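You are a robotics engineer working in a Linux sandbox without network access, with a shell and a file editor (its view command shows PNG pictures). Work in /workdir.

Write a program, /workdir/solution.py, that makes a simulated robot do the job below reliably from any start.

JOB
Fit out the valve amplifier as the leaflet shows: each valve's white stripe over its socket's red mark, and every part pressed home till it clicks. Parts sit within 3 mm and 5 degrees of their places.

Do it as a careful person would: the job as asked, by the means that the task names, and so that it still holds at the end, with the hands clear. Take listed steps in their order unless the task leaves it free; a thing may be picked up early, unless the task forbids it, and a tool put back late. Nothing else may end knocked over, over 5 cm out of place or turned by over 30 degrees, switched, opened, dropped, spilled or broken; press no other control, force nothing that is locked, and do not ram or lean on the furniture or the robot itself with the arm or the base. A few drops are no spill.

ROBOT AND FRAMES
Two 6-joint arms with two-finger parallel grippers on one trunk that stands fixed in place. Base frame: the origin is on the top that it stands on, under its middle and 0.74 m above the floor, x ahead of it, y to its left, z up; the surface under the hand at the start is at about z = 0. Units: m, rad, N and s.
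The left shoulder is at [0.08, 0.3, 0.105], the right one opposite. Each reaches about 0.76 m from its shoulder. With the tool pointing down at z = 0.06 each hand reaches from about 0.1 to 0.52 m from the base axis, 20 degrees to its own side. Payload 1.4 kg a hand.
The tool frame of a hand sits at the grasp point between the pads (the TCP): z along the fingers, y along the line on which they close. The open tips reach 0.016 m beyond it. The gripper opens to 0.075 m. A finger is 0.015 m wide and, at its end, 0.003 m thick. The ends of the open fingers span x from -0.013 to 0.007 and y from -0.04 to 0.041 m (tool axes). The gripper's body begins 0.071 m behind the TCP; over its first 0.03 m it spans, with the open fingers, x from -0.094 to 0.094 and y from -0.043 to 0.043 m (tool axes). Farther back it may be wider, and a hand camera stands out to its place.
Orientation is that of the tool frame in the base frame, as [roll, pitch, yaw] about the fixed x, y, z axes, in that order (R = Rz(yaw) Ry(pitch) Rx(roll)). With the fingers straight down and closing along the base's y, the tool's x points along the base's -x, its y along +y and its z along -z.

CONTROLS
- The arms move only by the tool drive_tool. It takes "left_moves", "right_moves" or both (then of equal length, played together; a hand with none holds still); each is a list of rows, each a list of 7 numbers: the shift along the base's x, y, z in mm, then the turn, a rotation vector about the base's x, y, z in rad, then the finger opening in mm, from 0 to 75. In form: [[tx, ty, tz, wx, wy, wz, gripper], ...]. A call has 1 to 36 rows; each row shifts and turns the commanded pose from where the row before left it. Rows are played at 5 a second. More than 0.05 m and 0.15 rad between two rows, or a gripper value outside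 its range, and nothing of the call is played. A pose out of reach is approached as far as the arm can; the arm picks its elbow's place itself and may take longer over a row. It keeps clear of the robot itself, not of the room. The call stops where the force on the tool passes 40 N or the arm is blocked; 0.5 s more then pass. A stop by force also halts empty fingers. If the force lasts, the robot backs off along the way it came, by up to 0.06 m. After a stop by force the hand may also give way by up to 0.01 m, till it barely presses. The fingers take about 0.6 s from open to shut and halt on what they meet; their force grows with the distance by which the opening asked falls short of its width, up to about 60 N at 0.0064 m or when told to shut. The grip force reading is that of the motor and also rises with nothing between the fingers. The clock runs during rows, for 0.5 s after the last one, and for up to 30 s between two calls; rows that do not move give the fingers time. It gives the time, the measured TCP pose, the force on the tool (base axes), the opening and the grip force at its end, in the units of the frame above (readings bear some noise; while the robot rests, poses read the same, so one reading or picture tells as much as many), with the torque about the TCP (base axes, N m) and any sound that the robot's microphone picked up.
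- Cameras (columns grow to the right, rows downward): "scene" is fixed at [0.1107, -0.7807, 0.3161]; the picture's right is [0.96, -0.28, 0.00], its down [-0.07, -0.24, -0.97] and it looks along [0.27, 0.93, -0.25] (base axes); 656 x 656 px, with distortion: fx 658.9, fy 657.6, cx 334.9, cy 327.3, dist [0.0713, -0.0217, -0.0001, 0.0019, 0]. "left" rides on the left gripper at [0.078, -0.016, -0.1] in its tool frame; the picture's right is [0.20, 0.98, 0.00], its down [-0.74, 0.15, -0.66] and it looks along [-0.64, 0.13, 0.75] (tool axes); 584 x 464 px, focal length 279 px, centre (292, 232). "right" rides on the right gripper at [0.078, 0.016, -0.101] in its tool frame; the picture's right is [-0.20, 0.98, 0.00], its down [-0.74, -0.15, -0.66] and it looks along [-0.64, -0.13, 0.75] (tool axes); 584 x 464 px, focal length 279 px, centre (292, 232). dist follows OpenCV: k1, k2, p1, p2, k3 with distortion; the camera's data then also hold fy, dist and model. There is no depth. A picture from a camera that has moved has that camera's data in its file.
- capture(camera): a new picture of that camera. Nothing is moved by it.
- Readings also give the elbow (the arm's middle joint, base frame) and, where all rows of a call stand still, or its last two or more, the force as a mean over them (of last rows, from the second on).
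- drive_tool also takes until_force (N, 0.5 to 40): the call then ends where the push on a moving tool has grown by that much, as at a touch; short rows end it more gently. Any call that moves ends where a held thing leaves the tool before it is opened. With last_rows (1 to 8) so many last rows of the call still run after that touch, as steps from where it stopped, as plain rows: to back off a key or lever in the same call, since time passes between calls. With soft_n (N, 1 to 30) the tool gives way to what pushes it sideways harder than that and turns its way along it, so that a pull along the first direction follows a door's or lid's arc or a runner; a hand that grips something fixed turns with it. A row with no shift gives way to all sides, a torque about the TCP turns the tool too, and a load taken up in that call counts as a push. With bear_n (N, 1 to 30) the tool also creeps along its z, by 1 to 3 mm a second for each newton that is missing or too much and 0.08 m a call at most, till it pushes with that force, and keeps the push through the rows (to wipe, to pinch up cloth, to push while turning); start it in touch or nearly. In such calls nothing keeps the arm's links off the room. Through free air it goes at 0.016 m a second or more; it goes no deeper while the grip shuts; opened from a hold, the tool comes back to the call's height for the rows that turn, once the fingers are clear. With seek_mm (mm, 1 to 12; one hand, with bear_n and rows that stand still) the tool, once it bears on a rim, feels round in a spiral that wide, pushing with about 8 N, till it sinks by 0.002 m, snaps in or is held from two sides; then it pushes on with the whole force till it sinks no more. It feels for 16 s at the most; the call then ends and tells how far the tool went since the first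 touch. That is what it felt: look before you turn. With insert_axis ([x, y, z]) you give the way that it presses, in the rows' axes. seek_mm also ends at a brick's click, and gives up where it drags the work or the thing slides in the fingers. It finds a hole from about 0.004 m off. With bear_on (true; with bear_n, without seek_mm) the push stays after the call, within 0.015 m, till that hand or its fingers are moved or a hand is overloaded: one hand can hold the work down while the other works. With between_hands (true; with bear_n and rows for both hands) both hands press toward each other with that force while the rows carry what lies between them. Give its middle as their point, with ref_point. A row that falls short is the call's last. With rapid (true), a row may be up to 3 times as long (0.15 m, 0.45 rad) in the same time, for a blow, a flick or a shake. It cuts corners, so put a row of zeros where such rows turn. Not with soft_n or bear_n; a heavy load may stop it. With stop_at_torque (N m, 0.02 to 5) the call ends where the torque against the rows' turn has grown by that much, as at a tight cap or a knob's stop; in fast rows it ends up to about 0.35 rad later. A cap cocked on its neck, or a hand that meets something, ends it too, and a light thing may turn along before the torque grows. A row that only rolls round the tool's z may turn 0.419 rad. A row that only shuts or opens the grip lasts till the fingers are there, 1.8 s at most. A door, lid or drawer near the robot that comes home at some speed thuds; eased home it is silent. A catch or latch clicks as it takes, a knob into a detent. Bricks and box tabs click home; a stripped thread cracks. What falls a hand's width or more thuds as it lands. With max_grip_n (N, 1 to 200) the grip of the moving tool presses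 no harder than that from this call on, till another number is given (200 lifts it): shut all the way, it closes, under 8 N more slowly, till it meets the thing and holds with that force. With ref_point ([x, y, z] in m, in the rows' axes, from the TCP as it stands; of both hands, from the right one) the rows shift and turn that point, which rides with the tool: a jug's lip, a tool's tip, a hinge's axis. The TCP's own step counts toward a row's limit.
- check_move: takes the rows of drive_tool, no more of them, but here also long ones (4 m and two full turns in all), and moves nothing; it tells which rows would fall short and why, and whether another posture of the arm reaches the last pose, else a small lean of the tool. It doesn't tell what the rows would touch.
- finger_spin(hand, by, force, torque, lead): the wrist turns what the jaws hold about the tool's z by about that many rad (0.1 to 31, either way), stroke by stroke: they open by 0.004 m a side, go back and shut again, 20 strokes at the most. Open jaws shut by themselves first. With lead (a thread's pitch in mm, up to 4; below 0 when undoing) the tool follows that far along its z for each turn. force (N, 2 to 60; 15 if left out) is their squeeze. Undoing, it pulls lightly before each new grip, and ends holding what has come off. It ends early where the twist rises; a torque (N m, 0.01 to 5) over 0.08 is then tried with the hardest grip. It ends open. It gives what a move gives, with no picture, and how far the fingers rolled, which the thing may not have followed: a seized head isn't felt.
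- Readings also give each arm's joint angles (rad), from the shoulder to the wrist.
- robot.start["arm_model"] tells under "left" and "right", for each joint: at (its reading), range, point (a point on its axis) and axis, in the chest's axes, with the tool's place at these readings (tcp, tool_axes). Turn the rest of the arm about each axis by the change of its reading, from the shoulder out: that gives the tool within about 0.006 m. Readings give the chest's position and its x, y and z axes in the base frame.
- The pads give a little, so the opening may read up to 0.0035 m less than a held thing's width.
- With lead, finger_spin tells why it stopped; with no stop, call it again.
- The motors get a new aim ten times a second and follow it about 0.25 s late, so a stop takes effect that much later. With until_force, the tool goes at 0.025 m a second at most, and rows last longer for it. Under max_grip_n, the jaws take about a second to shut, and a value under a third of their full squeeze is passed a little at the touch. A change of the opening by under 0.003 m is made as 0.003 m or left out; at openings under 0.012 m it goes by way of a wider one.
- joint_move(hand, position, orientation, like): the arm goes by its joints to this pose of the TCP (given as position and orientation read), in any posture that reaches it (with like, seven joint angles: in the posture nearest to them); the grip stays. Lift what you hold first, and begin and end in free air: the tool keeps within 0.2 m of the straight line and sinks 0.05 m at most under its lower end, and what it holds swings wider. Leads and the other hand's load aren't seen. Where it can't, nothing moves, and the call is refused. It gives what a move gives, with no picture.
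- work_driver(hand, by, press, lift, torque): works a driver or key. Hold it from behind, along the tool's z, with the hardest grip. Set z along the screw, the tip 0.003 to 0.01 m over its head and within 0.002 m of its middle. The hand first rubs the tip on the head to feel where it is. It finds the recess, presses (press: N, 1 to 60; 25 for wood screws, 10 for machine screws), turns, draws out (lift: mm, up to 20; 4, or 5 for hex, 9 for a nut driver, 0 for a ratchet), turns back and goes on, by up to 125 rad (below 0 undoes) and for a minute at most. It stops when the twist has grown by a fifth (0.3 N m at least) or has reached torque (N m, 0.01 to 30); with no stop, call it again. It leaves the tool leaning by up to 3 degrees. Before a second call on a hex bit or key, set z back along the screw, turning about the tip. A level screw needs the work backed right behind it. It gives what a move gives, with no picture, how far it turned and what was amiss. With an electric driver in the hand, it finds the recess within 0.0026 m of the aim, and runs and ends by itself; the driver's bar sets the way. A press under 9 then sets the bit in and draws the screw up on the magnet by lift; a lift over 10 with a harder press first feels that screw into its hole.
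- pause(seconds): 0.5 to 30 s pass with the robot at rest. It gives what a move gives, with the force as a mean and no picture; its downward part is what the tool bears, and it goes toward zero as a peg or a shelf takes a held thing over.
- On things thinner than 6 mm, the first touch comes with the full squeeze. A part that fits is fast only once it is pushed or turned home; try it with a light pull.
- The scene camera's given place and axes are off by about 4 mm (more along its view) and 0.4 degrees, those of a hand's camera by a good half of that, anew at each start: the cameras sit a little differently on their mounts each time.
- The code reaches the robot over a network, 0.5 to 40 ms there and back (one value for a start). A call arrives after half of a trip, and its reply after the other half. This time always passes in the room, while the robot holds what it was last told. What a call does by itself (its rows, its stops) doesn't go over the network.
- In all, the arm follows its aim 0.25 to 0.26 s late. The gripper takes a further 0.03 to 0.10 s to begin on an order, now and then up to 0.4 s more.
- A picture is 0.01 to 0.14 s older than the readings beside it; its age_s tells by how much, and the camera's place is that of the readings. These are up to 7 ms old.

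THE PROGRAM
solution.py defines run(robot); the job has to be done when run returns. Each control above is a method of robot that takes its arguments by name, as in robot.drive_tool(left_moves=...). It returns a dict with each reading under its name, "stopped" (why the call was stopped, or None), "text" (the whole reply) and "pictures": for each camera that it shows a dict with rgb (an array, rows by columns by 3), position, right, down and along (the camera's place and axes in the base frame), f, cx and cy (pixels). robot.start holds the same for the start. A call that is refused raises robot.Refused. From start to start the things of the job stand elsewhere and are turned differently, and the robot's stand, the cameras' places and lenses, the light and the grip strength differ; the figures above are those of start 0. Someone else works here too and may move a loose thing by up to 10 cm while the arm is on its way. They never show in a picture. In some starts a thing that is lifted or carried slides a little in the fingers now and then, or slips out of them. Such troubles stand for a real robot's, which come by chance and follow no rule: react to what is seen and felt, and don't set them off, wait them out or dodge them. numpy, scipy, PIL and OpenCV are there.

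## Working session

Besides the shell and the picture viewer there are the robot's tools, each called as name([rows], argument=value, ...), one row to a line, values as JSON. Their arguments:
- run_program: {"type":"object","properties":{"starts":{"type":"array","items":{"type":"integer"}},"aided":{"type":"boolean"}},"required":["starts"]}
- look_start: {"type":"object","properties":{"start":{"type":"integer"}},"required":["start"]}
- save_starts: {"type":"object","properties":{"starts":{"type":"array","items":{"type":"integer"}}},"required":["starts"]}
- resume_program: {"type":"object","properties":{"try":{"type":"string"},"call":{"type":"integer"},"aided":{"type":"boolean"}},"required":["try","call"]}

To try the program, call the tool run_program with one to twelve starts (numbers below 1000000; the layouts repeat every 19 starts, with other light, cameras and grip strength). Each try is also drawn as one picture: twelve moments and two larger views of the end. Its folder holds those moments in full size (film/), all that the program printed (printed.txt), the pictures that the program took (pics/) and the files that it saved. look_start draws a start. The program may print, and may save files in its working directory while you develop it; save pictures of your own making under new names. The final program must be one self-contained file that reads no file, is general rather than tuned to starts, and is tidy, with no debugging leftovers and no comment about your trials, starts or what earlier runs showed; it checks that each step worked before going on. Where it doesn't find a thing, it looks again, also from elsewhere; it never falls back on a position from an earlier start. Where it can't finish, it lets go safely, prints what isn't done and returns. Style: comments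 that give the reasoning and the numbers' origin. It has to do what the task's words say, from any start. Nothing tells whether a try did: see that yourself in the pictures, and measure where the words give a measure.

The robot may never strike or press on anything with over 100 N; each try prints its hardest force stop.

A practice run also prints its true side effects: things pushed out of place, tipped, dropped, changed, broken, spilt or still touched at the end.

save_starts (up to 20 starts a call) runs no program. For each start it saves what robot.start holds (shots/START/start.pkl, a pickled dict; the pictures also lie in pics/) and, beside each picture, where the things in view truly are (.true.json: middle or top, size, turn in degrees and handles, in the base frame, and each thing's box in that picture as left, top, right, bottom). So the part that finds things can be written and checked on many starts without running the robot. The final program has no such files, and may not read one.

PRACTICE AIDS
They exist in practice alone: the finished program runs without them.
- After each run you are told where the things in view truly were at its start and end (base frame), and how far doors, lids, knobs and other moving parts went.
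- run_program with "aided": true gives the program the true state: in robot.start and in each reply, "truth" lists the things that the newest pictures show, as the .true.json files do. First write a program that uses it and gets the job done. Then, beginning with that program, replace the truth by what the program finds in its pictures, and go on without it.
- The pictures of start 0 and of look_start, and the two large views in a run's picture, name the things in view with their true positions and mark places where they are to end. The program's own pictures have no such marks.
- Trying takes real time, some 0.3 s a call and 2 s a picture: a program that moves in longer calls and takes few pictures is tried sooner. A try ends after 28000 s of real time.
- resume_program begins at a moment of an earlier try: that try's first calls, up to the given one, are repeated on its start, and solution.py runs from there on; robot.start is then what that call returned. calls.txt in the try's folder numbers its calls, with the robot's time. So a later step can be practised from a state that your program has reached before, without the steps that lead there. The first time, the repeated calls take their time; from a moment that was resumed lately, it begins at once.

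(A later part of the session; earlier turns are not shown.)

```bash
cd /workdir && cat src/h_cell.py src/i_plan.py
```

```text
# ---------------------------------------------------------------- the work cell

def fit_noise(place):
    """The error that all edges of one fit have in common, from what the outlines leave out.

    An outline that is a little too wide or too narrow shifts the thing along the line of sight.
    """
    sight = np.r_[inverse(place)[:3, 3], 0, 0, 0]
    return spread_of(np.array([0.2, 0.2, 0.3]), 0.15) + 0.006 ** 2 * np.outer(sight, sight)


class Shot(Picture):
    """A picture from a hand. Its camera's pose gets better as the arm's errors become known."""

    def __init__(self, cell, arm):
        super().__init__(cell.capture(arm))
        self.arm, self.angles, self.backlash = arm, arm.read, arm.backlash.value
        self.neighbour = cell.other(arm).shape()
        mask_own_hand(self, arm.lens.value, arm.opening())
        if arm.load and isinstance(arm.load.kind, Drum):
            # A knob stands out in front of the fingers, whose mask would cover most of it.
            kind = arm.load.kind
            rims = [[(kind.widest + 2) * math.cos(a), (kind.widest + 2) * math.sin(a), z]
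                    for a in np.arange(0, 360, 15) * DEG for z in (-2, kind.height + 2)]
            pixels = self.pixels(apply(inverse(arm.lens.value) @ arm.load.own.value, MM * np.array(rims)))
            cv2.fillConvexPoly(self.open, cv2.convexHull(np.rint(pixels).astype(np.int32)), 1)

    def fresh(self):
        return length(self.arm.read - self.angles) < 0.002

    def camera(self):
        arm = self.arm
        if self.fresh():
            return arm.place() @ arm.lens.value
        return arm.foot.value @ arm.chain.tool(self.angles + self.backlash + arm.offsets.value) @ arm.lens.value


class Cell:
    def __init__(self, robot):
        self.robot, self.state, self.clicks = robot, robot.start, 0
        self.belief, self.things, self.amplifier = Belief(), [], None
        self.arms = [Arm(self, "left"), Arm(self, "right")]

    def hear(self, reply):
        self.clicks += any(word in str(reply.get("heard")) for word in ("snap", "click"))
        return reply

    def drive(self, **order):
        try:
            self.state = self.hear(self.robot.drive_tool(**order))
        except self.robot.Refused as refusal:
            raise Trouble(f"the robot has refused a move ({refusal})") from refusal
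        for arm in self.arms:
            arm.take_readings()
        return self.state

    def capture(self, arm):
        return self.hear(self.robot.capture(camera=arm.side))["pictures"][arm.side]

    def other(self, arm):
        return self.arms[1 - self.arms.index(arm)]

    def add(self, kind, place, spread):
        self.things.append(Thing(self.belief, kind, place, spread))
        return self.things[-1]

    def loose(self):
        """The parts that stand on the table or a tray."""
        return [thing for thing in self.things if not thing.bearer and thing.kind not in (AMPLIFIER, STAND)]

    def fitted(self):
        return [thing for thing in self.things if thing.bearer is self.amplifier]

    def find_fingers(self, arm):
        """Measures the camera's place on the hand from the open fingers in its picture."""
        def table(eye):
            out = Outline(eye)
            OpenFingers().draw(out)
            return out.table()

        def seen():
            return inverse(arm.lens.value)
        fit = search_outline(Picture(self.capture(arm)), table, seen(), self.belief.spread_in(seen, [arm.lens]))
        if fit.holds(SURE):
            self.belief.learn(seen, [arm.lens], fit, spread_of(0.4, 0.5))
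        return fit.holds(SURE)

    def outline(self, kind, place, neighbour, thing=None):
        """Gives the table of the edges of a kind, or a thing, at a place, as far as the other
        things and the neighbouring arm leave them in view."""
        back = inverse(place)
        screens = kind.cores + [neighbour.moved(back)]
        for other in self.things:
            if other is not thing:
                relative = other.own.value if thing and other.bearer is thing else back @ other.place()
                screens += [screen.moved(relative) for screen in other.kind.screens]

        def table(eye):
            out = Outline(eye)
            kind.draw(out)
            return out.table(screens)
        return table

    def measure(self, picture, thing, jump=None, least=PLAIN, start=None):
        """Fits a thing near where it is expected, and learns from it if enough of it shows.

        jump is the covariance of a sudden move, such as a slide in the fingers. It is allowed for
        only where the picture speaks for one. start is a pose in the camera's frame to fit from,
        if there is a better one than that expected.
        """
        arm = picture.arm
        unknowns = list(dict.fromkeys(arm.unknowns() + [arm.lens] + thing.unknowns()))

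        def seen():
            return inverse(picture.camera()) @ thing.place()
        outline = self.outline(thing.kind, thing.place(), picture.neighbour, thing)
        noise = fit_noise(seen())
        if not picture.fresh():
            noise = noise + spread_of(1.0, 0.3, inverse(seen())[:3, 3])
        spread = self.belief.spread_in(seen, unknowns) + noise
        reach = 2 * spread + spread_of(1.0, 0.5)
        fit = search_outline(picture, outline, *((seen(), reach) if start is None else (start, spread_of(3, 1))))
        if jump is not None:
            # A part in the fingers may have slid down by more than one search reaches.
            drops = np.arange(-7, min(36, thing.kind.height), 7) if thing is arm.load else [0]
            far = max((search_outline(picture, outline, seen() @ pose(-drop * MM * UP), reach + jump) for drop in drops),
                      key=lambda fit: fit.share)
            if far.share > max(fit.share + 0.07, 0.45):
                fit = far
            step = step_between(seen(), fit.place)
            if fit.holds(least) and plausibility(fit, seen(), spread + jump) > plausibility(fit, seen(), spread) + 6:
                self.belief.loosen(thing.own, jump + np.outer(step, step))
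        fit.good = fit.holds(least)
        if fit.good:
            self.belief.learn(seen, unknowns, fit, noise)
        return fit


# ---------------------------------------------------------------- free ways

def solid_balls(solid):
    """Balls that stand for a carried cylinder: along its axis, and small ones round its two rims."""
    radius, small = solid.half[0], 3 * MM
    ring = (radius - small) * np.array([[math.cos(a), math.sin(a)] for a in np.arange(8) * 45 * DEG])
    rows = [[x, y, z, small] for x, y in ring for z in (small, solid.height - small)]
    rows += [[0, 0, z, radius] for z in np.arange(radius, solid.height - radius, radius / 2)]
    rows = np.array(rows)
    return np.c_[apply(solid.place, rows[:, :3]), rows[:, 3]]


class Room:
    """What an arm has to keep clear of, as things stand now."""

    # Clutter that is not part of the job goes unseen. Away from the places where it works, the
    # hand therefore keeps above the height of the job's own things, and higher still at the back
    # of the table, where the leaflet stands. Only the fingers go lower than the rim of a tray.
    CLUTTER, BACK, RIM = 0.15, 0.5, 0.014
    # The robot's post and, below, its arms' feet and shoulders are as wide as check_move takes them to be.
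    POST = [cylinder(0, 0, 64, 0, 100), Solid(pose([-0.012, 0, 0.08], turn_by([0, -20 * DEG, 0])), 0.044, 0.6)]

    def __init__(self, cell, arm, opening=None, besides=(), work=(), carrying=True, postures=None):
        self.arm, self.opening = arm, arm.opening() if opening is None else opening
        other = cell.other(arm)
        self.body = self.POST + [Solid(pose(each.base), [0.041, 0.108], 0.062) for each in cell.arms]
        self.solids = [solid for thing in cell.things if thing is not arm.load and thing not in besides
                       for solid in thing.solids()]
        self.work = np.reshape(work, (-1, 3))
        centres, radii = other.balls(np.array([other.joints()] if postures is None else postures), other.opening())
        big = radii > 10 * MM
        self.neighbour = centres[:, big].reshape(-1, 3), np.tile(radii[big], len(centres))
        self.load = np.zeros((0, 4))
        if arm.load and carrying:
            self.load = np.vstack([solid_balls(solid.moved(arm.load.own.value)) for solid in arm.load.kind.solids])

    def balls(self, joints):
        """Those of the load and then of the arm, whose last twelve fill the forearm and upper arm."""
        centres, radii = self.arm.balls(joints, self.opening)
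        tool = self.arm.tool(joints)
        load = self.load[:, :3] @ np.swapaxes(tool[:, :3, :3], 1, 2) + tool[:, None, :3, 3]
        return np.concatenate([load, centres], 1), np.r_[self.load[:, 3], radii]

    @staticmethod
    def distances(solids, centres):
        out = np.ones(centres.shape[:-1])
        for solid in solids:
            near = length(centres - solid.middle()) < solid.size() + 0.09
            out[near] = np.minimum(out[near], solid.distance(centres[near]))
        return out

    def own_gap(self, joints):
        """The clearance to the robot's own body, which it judges by its motors' readings."""
        arm, read = self.arm, joints - self.arm.offsets.value
        centres, radii = self.balls(read)
        centres = apply(inverse(arm.foot.value), centres)
        hand, shoulder = centres[:, :-12], arm.chain.pivots(arm.chain.links(read))[:, 1:2]
        gaps = np.min([self.distances(self.body, hand), length(hand - shoulder) - 0.052,
                       length(hand[:, :, None] - centres[:, None, -6:]).min(2) - 0.037], 0) - radii[:-12]
        links = self.distances(self.POST, centres[:, -12:]) - radii[-12:]
        # Where the robot has once refused to go on, the arm keeps 0.15 rad away.
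        refused = 0.1 * (length(read[:, None] - arm.refused) - 0.15)
        return np.concatenate([gaps, links, refused], 1).min(1)

    def gap(self, joints):
        """The least clearance in each posture."""
        if len(joints) > 60:
            return np.concatenate([self.gap(some) for some in np.array_split(joints, 1 + len(joints) // 50)])
        centres, radii = self.balls(joints)
        outer, big = centres[:, :-6], radii > 10 * MM
        # The fingertips have to come close to the table for a knob, so for them it counts as lower.
        gaps = centres[..., 2] + np.where(big, -self.RIM, 14 * MM)
        away = length(outer[..., None, :2] - self.work[:, :2]).min(-1, initial=1.0)
        gaps[:, :-6] -= np.clip(away - 0.15, 0, self.CLUTTER + 1.4 * np.maximum(outer[..., 0] - self.BACK, 0))
        gaps = np.minimum(gaps, self.distances(self.solids, centres)) - radii
        apart = length(centres[:, big, None] - self.neighbour[0]) - radii[big, None] - self.neighbour[1]
        # The robot itself refuses to bring its arms nearer to each other than about 30 mm.
        return np.min([gaps.min(1), self.own_gap(joints), apart.min((1, 2)) - 0.03], 0)

    def route(self, start, goal, margin):
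        """Postures that lead from start to goal, or None.

        Two trees of free ways grow at random from the two ends till they meet; then that way is
        pulled taut. The margin is kept everywhere but near an end that is tighter than that.
        """
        chain, offsets = self.arm.chain, self.arm.offsets.value
        ends, random = np.array([start, goal]), np.random.default_rng(len(self.arm.refused))
        tight, slack = self.gap(ends) - 1 * MM, min(0.08, *chain.slack(ends - offsets) - 0.02)

        def free(path):
            needed = np.minimum((tight + 0.03 * length(path[:, None] - ends)).min(1), margin)
            return (self.gap(path) >= needed) & (chain.slack(path - offsets) > slack)

        def line(a, b):
            return np.linspace(a, b, 2 + int(np.abs(b - a).max() / 0.04))[1:]
        trees = [start[None]], [goal[None]]
        for turn in range(1500):
            mine, other = trees[turn % 2], trees[1 - turn % 2]
            way = mine[random.integers(len(mine))]
            if turn:
                onward = line(way[-1], way[-1] + random.uniform(0.05, 0.4) * random.normal(size=6))
                onward = onward[:np.argmin(np.r_[chain.tool(onward)[:, 2, 3] < 0.36, False])]
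                if len(onward) < 2 or not free(onward[:2]).all():
                    continue
                way = np.vstack([way, onward[:np.argmin(np.r_[free(onward), False])]])
                mine.append(way)
            nearest = min(other, key=lambda way_there: length(way_there[-1] - way[-1]))
            bridge = line(way[-1], nearest[-1])
            if free(bridge[::5]).all() and free(bridge).all():
                path = np.vstack([way, bridge[:-1], nearest[::-1]])[::-1 if turn % 2 else 1]
                break
        else:
            return None
        for _ in range(80 * bool(turn)):
            # Some of the joints go straight between two points of the way, if they can.
            i, k = np.sort(random.choice(len(path), 2, replace=False))
            taut = np.where(random.random(6) < 0.6, np.linspace(path[i], path[k], k + 1 - i), path[i:k + 1])
            if free(taut[::5]).all() and free(taut).all():
                path[i:k + 1] = taut
        return path[1:]


def travel(cell, arm, goal, margin=15 * MM):
    """Takes the tool to a pose. Out of a tight spot, and into one, it goes slowly and plumb."""
    room = Room(cell, arm, max(arm.order, arm.opening()), work=[arm.place()[:3, 3], goal[:3, 3]])
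    lifts = np.arange(0, 0.17, 0.02)
    ladders = []
    for end, seed in ((arm.place(), arm.joints()), (goal, None)):
        joints, slack = arm.solve(np.array([raised(end, lift) for lift in lifts]), seed)
        count = np.argmax(np.r_[slack[0] > 0 or seed is not None, slack[1:] > 0.04, False] == 0)
        if not count:
            raise NoWay(f"the {arm.side} arm does not reach")
        gaps = room.gap(joints[:count])
        ladders.append((joints[:count], int(np.argmax(np.minimum(gaps, margin + 8 * MM) - 0.01 * lifts[:count]))))
    (start, up), (end, down) = ladders
    route = room.route(start[up], end[down], margin)
    if route is None:
        raise NoWay(f"the {arm.side} arm has no free way")
    if up:
        arm.go(raised(arm.place(), lifts[up]))
    arm.follow(route, room.gap)
    if down:
        arm.go(goal)


def park(cell, arm):
    if length(arm.place()[:3, 3] - arm.parking[:3, 3]) > 30 * MM:
        travel(cell, arm, arm.parking)
```

```bash
cd /workdir && cat src/j_grasp.py src/j_views.py src/l_task.py
```

```text
# ---------------------------------------------------------------- how to hold a part

class Step:
    """One part of the leaflet: its seat on the amplifier and how it gets there (millimetres).

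    grip is the TCP's height on the part; mouth is how far above its seat the part meets its
    guide, and clear how far above its seat it is free of everything.
    """

    def __init__(self, name, kind, seat, grip, mouth, clear, tilt):
        self.name, self.kind, self.seat = name, kind, upright(*np.array(seat) * MM)
        self.grip, self.mouth, self.clear, self.tilt = grip * MM, mouth * MM, clear * MM, tilt * DEG
        self.keyed = isinstance(kind, Valve)
        # Under 12 N a valve sinks 7 mm into its holes and the others 12 mm or more; on a rim, 2 mm.
        self.sunk = (4.5 if self.keyed else 8) * MM
        # How far it may slide down in the fingers and still be held by its straight flanks.
        self.leeway = min(12.0, kind.height / 5) * MM
        self.opening = min(WIDE_OPEN, (2 * kind.widest + 22) * MM)
        self.release = (2 * kind.widest + 9) * MM
        # How far the hand has to rise for its fingertips to be well above the part.
        self.exit = (kind.height + 24 - grip) * MM
        self.done, self.grasp, self.failed = False, None, []

    def over_seat(self, cell, thing):
        return length((cell.amplifier.place() @ self.seat - thing.place())[:2, 3]) < 20 * MM


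def leaflet():
    amp = AMPLIFIER
    y, top, deck = amp.SOCKET_Y, amp.SOCKET_TOP, amp.DECK
    return [Step("first large valve", LARGE_VALVE, (-68, y, top), 55, 14, 14, 30),
            Step("second large valve", LARGE_VALVE, (68, y, top), 55, 14, 14, 30),
            Step("small valve", SMALL_VALVE, (0, y, top), 47, 14, 14, 30),
            Step("shield can", CAN, (0, y, deck), 70, 16, 80, 30),
            Step("first guard", GUARD, (-68, y, deck), 99, 16, 109, 35),
            Step("second guard", GUARD, (68, y, deck), 99, 16, 109, 35),
            Step("balance knob", BRASS_KNOB, (-amp.SHAFT_X, amp.SHAFT_Y, deck + 3), 20, 12, 12, 15),
            Step("volume knob", SILVER_KNOB, (amp.SHAFT_X, amp.SHAFT_Y, deck + 3), 20, 12, 12, 15)]


# The grasps that are weighed: every tilt with every heading, the latter counted from a yaw.
TILTS, HEADINGS = np.meshgrid(np.arange(-20, 81, 5) * DEG, np.arange(0, 360, 10) * DEG, indexing="ij")
# The hardest push that is planned for: push fits need up to 30 N, and the robot stops at 40 N.
FIRM = 33.0


def hold_costs(cell, arm, tools, rise, opening, besides, push=0.0):
    """How awkward it is to hold a thing with the tool at each of these poses, and to rise from there.

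    Infinite where a joint would come to its end or the hand would touch something.
    """
    costs = np.zeros(len(tools))
    room = Room(cell, arm, opening, besides, tools[0, :3, 3], carrying=False, postures=cell.other(arm).parked)
    for lift in (0, rise, rise / 2):
        left = np.flatnonzero(np.isfinite(costs))
        joints, slack = arm.solve(raised(tools[left], lift))
        if push and not lift:
            # The robot holds the aims of a push to its limits, though the arm never gets there.
            aims = joints + arm.lead(joints, push)
            slack = np.minimum(slack, 0.05 + np.minimum(arm.chain.slack(aims - arm.offsets.value), 10 * room.own_gap(aims)))
        gap = np.zeros(len(left))
        gap[slack > 0.06] = room.gap(joints[slack > 0.06])
        cost = np.clip(1 - slack / 0.3, 0, 1) ** 2 + 3 * np.clip(1 - gap / (18 * MM), 0, 1) ** 2
        costs[left] = np.where(gap > 2 * MM, np.maximum(costs[left], cost), np.inf)
    return costs


def grasp_costs(cell, arm, foot, grip, *more):
    """The same for each grasp of a thing that stands at foot."""
    tools = poses(foot[:3, 3] + grip * UP, tool_turn(HEADINGS.ravel() + yaw_of(foot), TILTS.ravel()))
    return hold_costs(cell, arm, tools, *more).reshape(TILTS.shape)


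def hover_height(cell, foot, step):
    """How far a hand has to rise from holding a part at foot to be above all loose parts."""
    top = max(thing.place()[2, 3] + thing.kind.height * MM for thing in cell.loose())
    return top + 32 * MM - foot[2, 3] - step.grip


def pick_costs(cell, arm, thing, step, foot):
    costs = grasp_costs(cell, arm, foot, step.grip, hover_height(cell, foot, step), step.opening, [thing])
    # After a failure another tilt gives another view and another stiffness.
    return costs + sum(np.exp(-((TILTS - grasp.tilt) / (10 * DEG)) ** 2) for grasp in step.failed if grasp.arm is arm)


def seat_costs(cell, arm, thing, step):
    seat = cell.amplifier.place() @ step.seat
    costs = grasp_costs(cell, arm, seat, step.grip, max(step.clear + 25 * MM, step.exit), step.release, [thing], FIRM)
    # The camera is on the side that the hand comes from, and should have a valve's stripe in view.
    return costs + ((TILTS - step.tilt) / (45 * DEG)) ** 2 + 0.3 * step.keyed * (np.sin(HEADINGS) < 0.5)


class Grasp:
    """The best way for an arm to take a part from one place to another, given their costs.

    The headings count from the yaw of the part and of the other place. A valve keeps its heading.
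    """

    def __init__(self, arm, picks, puts, keyed):
        costs = picks + (puts if keyed else puts.min(1, keepdims=True))
        row, column = np.unravel_index(np.argmin(costs), costs.shape)
        self.arm, self.cost, self.tilt, self.heading = arm, costs[row, column], TILTS[row, 0], HEADINGS[0, column]
        self.put_heading = self.heading if keyed else HEADINGS[0, np.argmin(puts[row])]


def twists(arm, picks, seats, step):
    """The ways to turn a valve on its stand before it is taken: cost in all, angle, grasp."""
    for stroke in range(-17, 19):
        sweep = np.max([np.roll(picks, -k * np.sign(stroke), 1) for k in range(abs(stroke) + 1)], 0)
        grasp = Grasp(arm, sweep, ((TILTS - step.tilt) / (45 * DEG)) ** 2, True)
        yield grasp.cost / 2 + (np.roll(picks, -stroke, 1) + seats).min(), stroke * HEADINGS[0, 1], grasp


# ---------------------------------------------------------------- where to look from

def bearing(arm, point):
    return math.atan2(point[1] - arm.base[1], point[0] - arm.base[0])


def view_poses(arm, target, distances):
    """Tool poses from which the target shows in the part of the picture that the hand leaves free."""
    heading, tilt, distance, aside = (grid.ravel() for grid in np.meshgrid(
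        bearing(arm, target) + np.arange(-90, 91, 15) * DEG, np.arange(-10, 45, 13) * DEG, distances, [-0.55, 0, 0.55]))
    sight = unit(np.c_[aside, np.full(len(aside), -0.35), np.ones(len(aside))])
    turns = tool_turn(heading, tilt)
    return poses(target - (turns @ apply(arm.lens.value, distance[:, None] * sight)[..., None])[..., 0], turns)


def in_view(arm, tool, outline, place):
    """The rows of a thing's outline that the arm's camera would show with the tool at that pose."""
    seen = inverse(tool @ arm.lens.value) @ place
    table = outline(inverse(seen)[:3, 3])
    return table[arm.blank.shows(arm.blank.pixels(apply(seen, table[:, :3])))]


def side_views(cell, arm, thing, place, postures):
    """Poses from which an arm can watch the other, in these postures, bring a thing to place.

    The best come first: near views of much of the thing's foot and of the amplifier, across the
    line of sight of the camera on the working hand.
    """
    worker, amplifier, target = cell.other(arm), cell.amplifier, place[:3, 3]
    tools = view_poses(arm, target, [0.27, 0.32, 0.38])
    joints, slack = arm.solve(tools)
    free = np.flatnonzero(slack > 0.1)
    free = free[Room(cell, arm, 0.0, work=[target], postures=postures).gap(joints[free]) > 16 * MM]
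    hand = Balls(*worker.balls(postures[-1], worker.opening()))
    outlines = cell.outline(thing.kind, place, hand, thing), cell.outline(AMPLIFIER, amplifier.place(), hand, amplifier)
    first_eye = apply(inverse(place), (worker.tool(postures[-1]) @ worker.lens.value)[:3, 3])

    def worth(tool):
        eye = apply(inverse(place), (tool @ arm.lens.value)[:3, 3])
        rows = in_view(arm, tool, outlines[0], place)
        foot = rows[:, 9] @ np.exp(-rows[:, 2] / (40 * MM)) + 0.1
        ground = in_view(arm, tool, outlines[1], amplifier.place())[:, 9].sum() + 0.1
        across = 1.3 - (unit(eye[:2]) @ unit(first_eye[:2])) ** 2
        stripe = isinstance(thing.kind, Valve) and unit(eye[:2])[1] < -0.5
        return across * (1 + stripe) / (1 / foot + 3 / ground) / length(eye)
    return sorted(tools[np.random.default_rng(0).permutation(free)[:70]], key=worth, reverse=True)


# ---------------------------------------------------------------- taking and putting down

def heading_of(tool):
    return math.atan2(-tool[0, 1], tool[1, 1])


def in_hand_spread(thing, shift, turn):
    """Deviations in tool axes, about the TCP. The turns are those of a part 100 mm tall: a short
    one has less of a lever to be turned by, and its pictures could not tell a turn from a shift."""
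    tool = inverse(thing.own.value)
    return spread_of(np.array(shift), np.array(turn) * max(0.25, thing.kind.height / 100), tool[:3, 3], tool[:3, :3])


def measure_load(cell, picture):
    """A part slides between the pads, mostly downward, and turns about the line they close on."""
    thing = picture.arm.load
    slide = in_hand_spread(thing, (1.5, 0.3, 1.5), (1.5, 6, 1.5)) + spread_of(3, 0, axes=np.diag([0, 0, 1]))
    return cell.measure(picture, thing, slide, FAINT)


def check_hold(arm, step):
    if inverse(arm.load.own.value)[2, 3] - step.grip > step.leeway:
        raise Trouble(f"the {step.name} has slid in the fingers")


# A part that was shoved by about this much is still made out at a glance.
SHOVE = spread_of(np.array([8, 8, 0.5]), np.array([0.2, 0.2, 6]))


def take(cell, thing, step, grasp, lift=30 * MM):
    arm, step.grasp = grasp.arm, grasp

    def hold(height):
        foot = thing.place()
        return pose(foot[:3, 3] + (step.grip + height) * UP, tool_turn(yaw_of(foot) + grasp.heading, grasp.tilt))

    def check():
        picture = Shot(cell, arm)
        if not cell.measure(picture, thing, SHOVE, FAINT).good:
            raise Trouble(f"the {thing.kind.name} is not where it was")
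        return picture
    park(cell, cell.other(arm))
    above, arm.order = hover_height(cell, thing.place(), step), step.opening
    travel(cell, arm, hold(above))
    picture = check()
    for other in cell.loose():
        if other is not thing:
            cell.measure(picture, other)
    arm.go(hold(above - 10 * MM))
    arm.go(hold(8 * MM))
    check()
    arm.settle(hold(0), np.zeros(3), 1.2 * MM)
    own, thing.home = inverse(arm.place()) @ thing.place(), thing.place()
    arm.fingers(0)
    if not arm.grips(thing.kind):
        arm.fingers(step.opening)
        raise Trouble(f"the fingers missed the {thing.kind.name}")
    # The pads centre the part between them.
    own[1, 3] -= apply(own, step.grip * UP)[1]
    thing.bearer, thing.own.value, arm.load = arm, own, thing
    cell.belief.reset(thing.own, own, in_hand_spread(thing, (1.5, 0.6, 1.5), (2.5, 2.5, 1.0)))
    arm.go(raised(arm.place(), lift))
    if not measure_load(cell, Shot(cell, arm)).good:
        raise Trouble(f"the {step.name} does not show where the hand had it")
    check_hold(arm, step)


def let_go(arm, step):
    arm.unload()
    arm.fingers(step.release)


def put_down(cell, arm, step, place):
    """Sets the part, which is right above a place, down there till it bears, and lets go."""
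    thing = arm.load
    arm.settle(raised(place, 3 * MM) @ inverse(thing.own.value), thing.own.value[:3, 3], 1.2 * MM)
    start = arm.chain.tool(arm.read)
    for _ in range(3):
        arm.push(start, 4.0, 4)
    arm.ease_off(start)
    let_go(arm, step)
    arm.rise(step.exit)


def carry_to(cell, arm, step, place):
    hold = inverse(arm.load.own.value)
    travel(cell, arm, raised(place, 30 * MM) @ hold)
    measure_load(cell, Shot(cell, arm))
    put_down(cell, arm, step, place)


def put_back(cell, arm, step):
    """Returns the part in the hand to where it stood, turned as it suits the arm best."""
    thing = arm.load
    places = [thing.home @ upright(0, 0, 0, yaw) for yaw in HEADINGS[0]]
    costs = hold_costs(cell, arm, places @ inverse(thing.own.value), 40 * MM, step.release, [thing])
    arm.rise(20 * MM)
    park(cell, cell.other(arm))
    carry_to(cell, arm, step, places[np.argmin(costs)])


def twist(cell, valve, step, angle, grasp):
    """Turns a valve on its stand, lifted so little that its pins stay in the ring."""
    take(cell, valve, step, grasp, lift=4 * MM)
    count = math.ceil(abs(angle) / (30 * DEG))
    for done in range(1, count + 1):
        place = valve.home @ upright(0, 0, 0, angle * done / count)
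        grasp.arm.go(raised(place, 4 * MM) @ inverse(valve.own.value))
    put_down(cell, grasp.arm, step, place)
    cell.measure(Shot(cell, grasp.arm), valve, SHOVE)


def bare_spots(cell):
    """Places between the arms where a picture shows a plain surface, the plainest first."""
    spots = area_of((0.11, -0.2), (0.35, 0.2), 0.03).reshape(-1, 3)
    for solid in Room.POST[:1] + [solid for thing in cell.things for solid in thing.solids()]:
        spots = spots[solid.distance(spots + 0.01 * UP) > 0.055]
    disc = area_of((-0.04, -0.04), (0.04, 0.04), 0.005).reshape(-1, 3)
    points = spots[:, None] + disc[length(disc) < 0.042]
    search, roughness = Search(cell), np.full(len(spots), np.inf)
    for _ in range(2):
        picture = search.look_at(spots)
        pixels = picture.pixels(apply(inverse(picture.camera()), points))
        colours = picture.sample(pixels)
        hues = colours / (colours.sum(-1, keepdims=True) + 30)
        rough = colours.std(1).mean(-1) / (colours.mean((1, 2)) + 10) + 10 * hues.std(1).mean(-1)
        roughness = np.where(picture.shows(pixels).all(1), np.minimum(rough, roughness), roughness)
    return spots[[i for i in np.argsort(roughness)[:16] if roughness[i] < 0.2]]


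def relay(cell, thing, step, picks, seats):
    """Sets a part down where an arm that can seat it has a better hold of it."""
    ways = []
    for spot in map(pose, bare_spots(cell)):
        there = {arm: pick_costs(cell, arm, thing, step, spot) for arm in cell.arms}
        onward = min(Grasp(arm, there[arm], seats[arm], False).cost for arm in cell.arms)
        for arm in cell.arms:
            grasp = Grasp(arm, picks[arm], there[arm], False)
            ways.append((grasp.cost + onward + 0.02 * len(ways), grasp, spot))
    cost, grasp, spot = min(ways, key=lambda way: way[0], default=(np.inf, None, None))
    if np.isfinite(cost):
        take(cell, thing, step, grasp)
        carry_to(cell, grasp.arm, step, spot @ upright(0, 0, 0, grasp.put_heading - grasp.heading))
        cell.measure(Shot(cell, grasp.arm), thing, SHOVE)
```

```bash
cd /workdir && cat src/m_seat.py src/n_job.py src/d_things.py
```

```text
# ---------------------------------------------------------------- seating a part

class Seating:
    """Brings the part in an arm's hand home, watched by both hands' cameras."""

    def __init__(self, cell, arm, step, heading):
        self.cell, self.arm, self.step, self.heading = cell, arm, step, heading
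        self.thing, self.eyes, self.clicks = arm.load, [arm], cell.clicks

    def place(self, height, aside=(0, 0, 0)):
        """The part's pose at a height above its seat; aside is in x, y and yaw."""
        yaw = 0.0 if self.step.keyed else self.heading - heading_of(inverse(self.thing.own.value))
        return self.cell.amplifier.place() @ self.step.seat @ upright(*aside[:2], height, yaw + aside[2])

    def goal(self, height, aside=(0, 0, 0)):
        return self.place(height, aside) @ inverse(self.thing.own.value)

    def offset(self):
        """The part's pose, from its seat."""
        return inverse(self.cell.amplifier.place() @ self.step.seat) @ self.thing.place()

    def unknowns(self):
        return self.thing.unknowns() + self.cell.amplifier.unknowns()

    def depth(self):
        return self.step.mouth - self.offset()[2, 3]

    def clicked(self):
        return self.cell.clicks > self.clicks

    def look(self, play):
        cell, thing = self.cell, self.thing
        cell.belief.loosen(thing.own, play ** 2 * in_hand_spread(thing, (1, 0.2, 1), (1, 2, 1)))
        found = expected = 0.0
        for arm in self.eyes:
            picture = Shot(cell, arm)
            for other in [cell.amplifier] + cell.fitted():
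                fit = cell.measure(picture, other)
                found, expected = found + fit.found, expected + fit.expected
            if arm is self.arm:
                measure_load(cell, picture)
            else:
                cell.measure(picture, thing)
        if expected > 80 and found < 0.33 * expected:
            raise Trouble("the amplifier is not where it was")

    def call_helper(self):
        helper, step = self.cell.other(self.arm), self.step
        heights = step.clear + 30 * MM, 0.0, step.mouth + 4 * MM
        postures = self.arm.solve(np.array([self.goal(height) for height in heights]), self.arm.joints())[0]
        views = side_views(self.cell, helper, self.thing, self.place(heights[-1]), postures)
        helper.order = 0.0
        while views and helper not in self.eyes:
            try:
                travel(self.cell, helper, views[0])
                self.eyes.append(helper)
            except NoWay:
                views = [view for view in views if length(view[:3, 3] - views[0][:3, 3]) > 0.12]

    def note_rim(self):
        """A part that rests on the rim tells its height, which one camera alone judges worst."""
        resting = self.offset()
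        resting[2, 3] = self.step.mouth - 0.5 * MM
        touch = Fit(resting, np.diag([0, 0, 1, 0, 0, 0]) / MM ** 2, np.zeros(6))
        self.cell.belief.loosen(self.thing.own, in_hand_spread(self.thing, (0.7, 0.1, 0.7), (0.3, 0.3, 0.3)))
        self.cell.belief.learn(self.offset, self.unknowns(), touch, np.zeros((6, 6)))

    def enter(self):
        """Sets the part down on its mouth, again and again, till it sinks in.

        Dragging it about would only bend the soft wrist. Each landing is a little off by chance,
        and what the landings have in common is trimmed away. Later ones spiral outward.
        """
        arm, step, trim = self.arm, self.step, np.zeros(3)
        for attempt in range(24):
            if attempt % 3 == 0:
                arm.go(self.goal(step.mouth + 5 * MM, trim), pace=6 * MM)
                self.look(0.4)
                check_hold(arm, step)
            wide = math.sqrt(max(attempt - 4, 0))
            spot = wide * np.array([0.55 * MM * math.cos(2.4 * attempt), 0.55 * MM * math.sin(2.4 * attempt),
                                    step.keyed * DEG * math.sin(1.9 * attempt)])
            aims = arm.aims_for([self.goal(step.mouth + z * MM, spot + trim) for z in (5, 5, 3.5, 2, 0.5, -1)])
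            arm.play(np.vstack([np.linspace(arm.aim, aims[0], 4)[1:-1], aims, aims[-1] + arm.lead(arm.read, 1.0)]))
            landing, start = self.offset(), arm.chain.tool(arm.read)
            arm.push(start, 7.0, 4)
            if self.depth() > 1.0 * MM:
                # Pins whose tips have caught in their holes may still bind till they are turned a little.
                for turn in (0, 3, -3)[:1 + 2 * step.keyed]:
                    turned = pose(start[:3, 3], about_z(turn * DEG) @ start[:3, :3])
                    arm.push(turned, 12.0, 3)
                    if self.depth() > step.sunk or self.clicked():
                        return turned
                arm.push(start, 7.0, 2)
            self.note_rim()
            trim[:2] -= 0.5 * (landing[:2, 3] - spot[:2])
        raise Trouble(f"the {step.name} does not find its way in")

    def press(self, start):
        """Pushes harder step by step till the part clicks, then eases off.

        A push that bends the arm far is made in full, though its call then ends as "blocked".
        """
        for force in np.arange(16.0, FIRM, 4):
            if self.clicked() or "force" in str(self.arm.push(start, force, 3)):
                break
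        self.arm.ease_off(start)

    def regrip(self):
        """Lets a part that is jammed in its guide right itself, and takes it anew."""
        arm, thing = self.arm, self.thing
        self.look(1.0)
        place = self.place(self.offset()[2, 3])
        hold = pose(place[:3, 3] + self.step.grip * UP, arm.place()[:3, :3])
        let_go(arm, self.step)
        arm.settle(hold, np.zeros(3), 1.0 * MM)
        arm.fingers(0)
        if not arm.grips(thing.kind):
            arm.fingers(self.step.release)
            raise Trouble(f"the fingers missed the {self.step.name}")
        thing.bearer, thing.own.value, arm.load = arm, inverse(arm.place()) @ place, thing
        self.cell.belief.reset(thing.own, thing.own.value, in_hand_spread(thing, (1.5, 0.6, 1.5), (2, 2, 1.5)))

    def run(self):
        cell, arm, thing, step = self.cell, self.arm, self.thing, self.step
        travel(cell, arm, self.goal(step.clear + 25 * MM))
        self.call_helper()
        self.look(1.0)
        check_hold(arm, step)
        arm.settle(self.goal(step.clear + 8 * MM), thing.own.value[:3, 3], 1.2 * MM)
        for _ in range(3):
            self.press(self.enter())
            if not self.clicked():
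                self.regrip()
                self.press(arm.chain.tool(arm.read))
            if self.clicked():
                break
        else:
            raise Trouble(f"the {step.name} does not click")
        yaw = yaw_of(self.offset())
        let_go(arm, step)
        thing.bearer = cell.amplifier
        cell.belief.reset(thing.own, step.seat @ upright(0, 0, 0, yaw), spread_of(0.3, np.array([0.4, 0.4, 2])))
        step.done = True
        arm.rise(step.exit)


# ---------------------------------------------------------------- the job

def wake(cell):
    """Lifts the hands out from among the parts, and measures where their cameras sit."""
    for arm in cell.arms:
        here = arm.place()[:3, 3]
        # The wrist can't keep the fingers plumb that high up, so they swing outward on the way.
        arm.go(pose([*here[:2], 0.24], tool_turn(bearing(arm, here), 32 * DEG)), pace=25 * MM)
    for arm in cell.arms:
        park(cell, arm)
        if not cell.find_fingers(arm):
            arm.go(arm.parking @ upright(0, 0, 0, 40 * DEG * arm.sign))
            cell.find_fingers(arm)
            arm.go(arm.parking)


def choose(cell, step):
    """The part for a step and the best way to hold it, turned or set elsewhere first if need be."""
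    for last in (False, False, True):
        ways = []
        things = [thing for thing in cell.loose() if thing.kind is step.kind]
        for thing in [thing for thing in things if step.over_seat(cell, thing)] or things:
            picks = {arm: pick_costs(cell, arm, thing, step, thing.place()) for arm in cell.arms}
            seats = {arm: seat_costs(cell, arm, thing, step) for arm in cell.arms}
            ways += [(Grasp(arm, picks[arm], seats[arm], step.keyed), thing, picks, seats) for arm in cell.arms]
        # Of two alike parts the nearer one comes first, since it stands in the way of the other.
        grasp, thing, picks, seats = min(ways, key=lambda way: min(way[0].cost, 99) + 3 * way[1].place()[0, 3])
        if step.keyed:
            cost, angle, turning = min((way for arm in cell.arms for way in twists(arm, picks[arm], seats[arm], step)),
                                       key=lambda way: way[0])
        else:
            cost = min(costs.min() for costs in seats.values()) + 0.5
        if last or grasp.cost <= cost + 1.5 or step.over_seat(cell, thing):
            break
        if step.keyed:
            twist(cell, thing, step, angle, turning)
        else:
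            relay(cell, thing, step, picks, seats)
    if not np.isfinite(grasp.cost):
        raise Trouble(f"no hand can bring the {step.name} to its place")
    return thing, grasp


def fit_part(cell, step):
    if step.grasp:
        step.failed.append(step.grasp)
    thing, grasp = choose(cell, step)
    take(cell, thing, step, grasp)
    Seating(cell, grasp.arm, step, grasp.put_heading).run()


def empty_hands(cell, step):
    for arm in cell.arms:
        if arm.load:
            put_back(cell, arm, step)


def give_up(cell, step):
    """Frees the hands. A part that can't be put back is lowered till it bears on something."""
    with suppress(Trouble):
        empty_hands(cell, step)
    for arm in cell.arms:
        if arm.load:
            ways_down = np.arange(0, arm.load.place()[2, 3] + 10 * MM, 4 * MM)
            with suppress(Trouble):
                arm.play(arm.aims_for([raised(arm.place(), -way) for way in ways_down]), until_force=8)
        if arm.load:
            let_go(arm, step)
            with suppress(Trouble):
                arm.rise(step.exit)


def run(robot):
    cell, steps = Cell(robot), leaflet()
    for _ in range(10):
        try:
            if not cell.amplifier:
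                wake(cell)
            empty_hands(cell, steps[0])
            survey(cell, steps)
            for step in steps:
                fit_part(cell, step)
        except Trouble as trouble:
            print(f"Looking again, since {trouble}.")
        steps = [step for step in steps if not step.done]
        if not steps:
            break
    else:
        give_up(cell, steps[0])
    for arm in cell.arms * 2:
        with suppress(Trouble):
            park(cell, arm)
    print("Not done: " + ", ".join(step.name for step in steps) if steps else "All parts have clicked home.")


# ---------------------------------------------------------------- the things
# Sizes are in millimetres, measured by fitting these outlines to hand-camera pictures from many
# sides. A thing's origin is the middle of its foot; a valve's is the underside of its base.
# Its solids are what a hand keeps clear of, its screens what hides other things from a camera,
# and its cores what hides its own edges. A loose part stands at the height "stands": on a ring on
# a tray, or else on a tray (4 mm) or the table. Its outline scores up to "chance" on other things.

def level(z):
    return np.array([0.0, 0.0, z])


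class Amplifier:
    """Its x runs from the balance to the volume shaft; the red marks face its -y."""

    name = "amplifier"
    DECK, SOCKET_TOP, TRANSFORMER_TOP = 46.0, 62.0, 94.0
    SOCKET_Y, SHAFT_X, SHAFT_Y, SHAFT_TOP = -4.0, 36.0, -56.0, 61.0
    # x, radius, thin holes (x, y), thick holes (x, y), the mark's middle and half length
    SOCKETS = [(-68.0, 20.9, (5.4, -5.54), (6.19, 6.06), -17.4, 2.5),
               (0.0, 15.86, (4.59, -4.7), (5.26, 5.16), -13.3, 1.5),
               (68.0, 20.9, (5.4, -5.54), (6.19, 6.06), -17.4, 2.5)]

    def __init__(self):
        deck = self.DECK
        self.solids = [box(0, 0, 114, 82, 1, deck - 1), cylinder(0, 60, 13.3, deck, 87.2)]
        self.solids += [cylinder(x, self.SOCKET_Y, radius - 0.6, deck, self.SOCKET_TOP)
                        for x, radius, *_ in self.SOCKETS]
        self.solids += [box(side * 55, 60.2, 31.7, 18.9, deck, self.TRANSFORMER_TOP) for side in (-1, 1)]
        self.screens = self.cores = self.solids

    def draw(self, out):
        deck, top, eye, y = self.DECK, self.SOCKET_TOP, out.eye, self.SOCKET_Y
        for x, radius, thin, thick, mark, half in self.SOCKETS:
            out.ring(np.array([x, y, top]), radius - 0.42, LIGHT, half="far")
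            out.ring(np.array([x, y, deck]), radius, LIGHT, half="near")
            out.flanks((x, y), [(deck, radius), (top - 1, radius)], LIGHT)
            for side in (-1, 1):
                out.ring(np.array([x + side * thin[0], y + thin[1], top]), 1.43, DARK, 0.6)
                out.ring(np.array([x + side * thick[0], y + thick[1], top]), 1.93, DARK, 0.6)
                out.line([x + side * 1.16, y + mark - half, top], [x + side * 1.16, y + mark + half, top],
                         [side, 0, 0], DARK, pitch=1.5)
        for side in (-1, 1):
            # The wooden cheeks, the shafts, and those top edges of a transformer that face away.
            out.line([side * 103.16, -80, 45.37], [side * 103.16, 80, 45.37], [-side, 0, 0], RED)
            if side * eye[0] < 114.39:
                out.line([side * 114.39, -80, 45.37], [side * 114.39, 80, 45.37], [side, 0, 0], RED)
            out.ring(np.array([side * self.SHAFT_X, self.SHAFT_Y, self.SHAFT_TOP]), 2.13, ANY, 0.5)
            z = self.TRANSFORMER_TOP
            for edge, way in ((41.3, -1), (79.1, 1)):
                if way * (eye[1] - edge) < 0:
                    out.line([side * 27, edge, z], [side * 83, edge, z], [0, way, 0], DARK)
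            for edge, way in ((23.3, -1), (86.8, 1)):
                if way * (side * eye[0] - edge) < 0:
                    out.line([side * edge, 46, z], [side * edge, 75, z], [side * way, 0, 0], DARK)
        out.line([-100, -82.89, deck], [100, -82.89, deck], [0, -1, 0], DARK)
        if eye[1] < 82.27:
            out.line([-100, 82.27, deck], [100, 82.27, deck], [0, 1, 0], DARK)
        # The blue capacitor and the two printed words.
        out.ring(np.array([0, 60, 87.2]), 13.57, BLUE, half="far")
        out.ring(np.array([0, 60, deck]), 13.57, BLUE, half="near")
        out.flanks((0, 60), [(deck, 13.57), (87.2, 13.57)], BLUE)
        for left, right in ((-80.36, -54.0), (58.15, 83.79)):
            out.line([left, -68.0, deck], [right, -68.0, deck], [0, -1, 0], LIGHT)
            out.line([left, -63.6, deck], [right, -63.6, deck], [0, 1, 0], LIGHT)
            out.line([left, -67, deck], [left, -64.6, deck], [-1, 0, 0], LIGHT)
            out.line([right, -67, deck], [right, -64.6, deck], [1, 0, 0], LIGHT)


class Valve:
    """The white stripe is on the base's -y side."""

    PINS, stands, chance = 14.0, 19.0, 0.2

    def __init__(self, name, colour, radius, base, discs, disc_radius, glass, dome):
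        self.name, self.colour, self.radius, self.base = name, colour, radius, base
        self.discs, self.disc_radius, self.glass, self.dome = discs, disc_radius, glass, dome
        self.height = dome[-1][0]
        self.widest = max(radius, max(r for _, r in glass))
        self.solids = [cylinder(0, 0, self.widest, 0, self.height), cylinder(0, 0, 10, -self.PINS, 0)]
        self.cores = [cylinder(0, 0, radius - 1, 0, base - 1), cylinder(0, 0, 6, *discs),
                      cylinder(0, 0, dome[0][1] - 2, dome[0][0] + 1, dome[0][0] + 4)]
        self.cores += [cylinder(0, 0, disc_radius - 0.5, z - 2, z - 0.2) for z in discs]
        self.screens = self.cores

    def draw(self, out):
        radius, base = self.radius, self.base
        out.flanks((0, 0), [(0.5, radius), (base - 0.5, radius)], self.colour)
        out.ring(level(0), radius - 0.25, self.colour, half="near")
        out.ring(level(base), radius + 0.2, self.colour, half="far")
        for z in self.discs:
            out.ring(level(z), self.disc_radius, LIGHT, half="near")
        out.ring(level(self.dome[0][0]), self.dome[0][1], ANY, half="near")
        out.flanks((0, 0), self.dome)
        out.flanks((0, 0), self.glass, DARK, 0.5)
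        if -out.eye[1] > radius + 0.3 * abs(out.eye[0]):
            y = -radius - 0.4
            for side in (-1, 1):
                out.line([side * 1.69, y, 1.5], [side * 1.69, y, base - 0.6], [side, 0, 0], LIGHT, pitch=1.5)


class Guard:
    """A brass cage. Its three rings are drawn; the thin rods between them are not."""

    name, height, widest, stands, chance = "guard", 116.0, 24.7, 3.0, 0.2
    RINGS = [(0, 11.3, 24.7, 21.2), (56.1, 59.7, 24.7, 21.2), (100.5, 116, 24.4, 21.1)]
    solids, cores = [cylinder(0, 0, widest, 0, height)], []
    screens = [cylinder(0, 0, outer, low, high) for low, high, outer, _ in RINGS]

    def draw(self, out):
        for low, high, outer, inner in self.RINGS:
            out.flanks((0, 0), [(low, outer), (high, outer)], YELLOW)
            if out.eye[2] > high:
                out.ring(level(high), outer, YELLOW, half="far")
                out.ring(level(low), outer, YELLOW, half="near")
                out.bore(low, high, inner, -YELLOW)
        out.ring(level(self.height), 21.1, ANY, 0.5, half="far")
        out.ring(level(self.height), 24.4, ANY, 0.5, half="near")


class Drum:
    """A plain upright cylinder: the can, which has a hole in its top, or a knob."""

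    stands, chance = 2.0, 0.3

    def __init__(self, name, radius, height, colour=ANY, hole=0.0):
        self.name, self.widest, self.height, self.colour, self.hole = name, radius, height, colour, hole
        self.solids = self.screens = [cylinder(0, 0, radius, 0, height)]
        self.cores = [cylinder(0, 0, radius - 0.7, 0, height - 0.2)]

    def draw(self, out):
        radius, top = self.widest, level(self.height)
        out.ring(top, radius, self.colour, half="far")
        out.ring(top, radius, ANY, half="near")
        out.flanks((0, 0), [(1, radius), (self.height, radius)], self.colour)
        out.ring(level(0), radius, self.colour, 0.5, half="near")
        if self.hole:
            out.ring(top, self.hole, DARK)


class OpenFingers:
    """The silhouette of the two fingers at their widest, in tool axes, as their own camera has it."""

    # z, how far the outer edge stands out from the pad, x of the pad's far edge
    EDGES = [(13, 2.25, -9.05), (7, 3.32, -14.56), (0, 4.56, -20.08), (-12, 6.65, -27.93), (-28, 13.21, -38.68)]

    def draw(self, out):
        for side in (-1, 1):
            pad = side * 37.5
            for (z0, out0, x0), (z1, out1, x1) in zip(self.EDGES, self.EDGES[1:]):
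                out.line([7.13, pad + side * out0, z0], [7.13, pad + side * out1, z1], [0, side, 0], DARK, pitch=1.5)
                out.line([x0, pad + side * 0.22, z0], [x1, pad + side * 0.22, z1], [-1, 0, 0], DARK, pitch=1.5)
            out.line([-4, pad, 16.49], [5, pad, 16.49], [0, 0, 1], DARK, pitch=1.0)


AMPLIFIER = Amplifier()
LARGE_VALVE = Valve("large valve", DARK, 15.64, 21.05, (32.8, 70.42), 11.79,
                    [(23, 14.28), (45, 16.98), (57, 18.21), (66, 17.78), (76, 13.5), (86.16, 12.4)],
                    [(86.16, 12.11), (89, 9.74), (92, 3.2), (93, 0.1)])
SMALL_VALVE = Valve("small valve", RED, 13.55, 16.03, (28.69, 49.23), 10.3,
                    [(18, 12.5), (54, 12.5), (59.31, 11.7)],
                    [(59.31, 11.43), (61, 8.5), (63, 4.5), (64, 0.1)])
GUARD = Guard()
CAN = Drum("shield can", 18.05, 86.0, hole=6.54)
BRASS_KNOB = Drum("brass knob", 11.6, 20.0, BRASS)
SILVER_KNOB = Drum("silver knob", 15.5, 20.0)
STAND = Drum("stand", 20.1, 15.0, hole=10.5)
```

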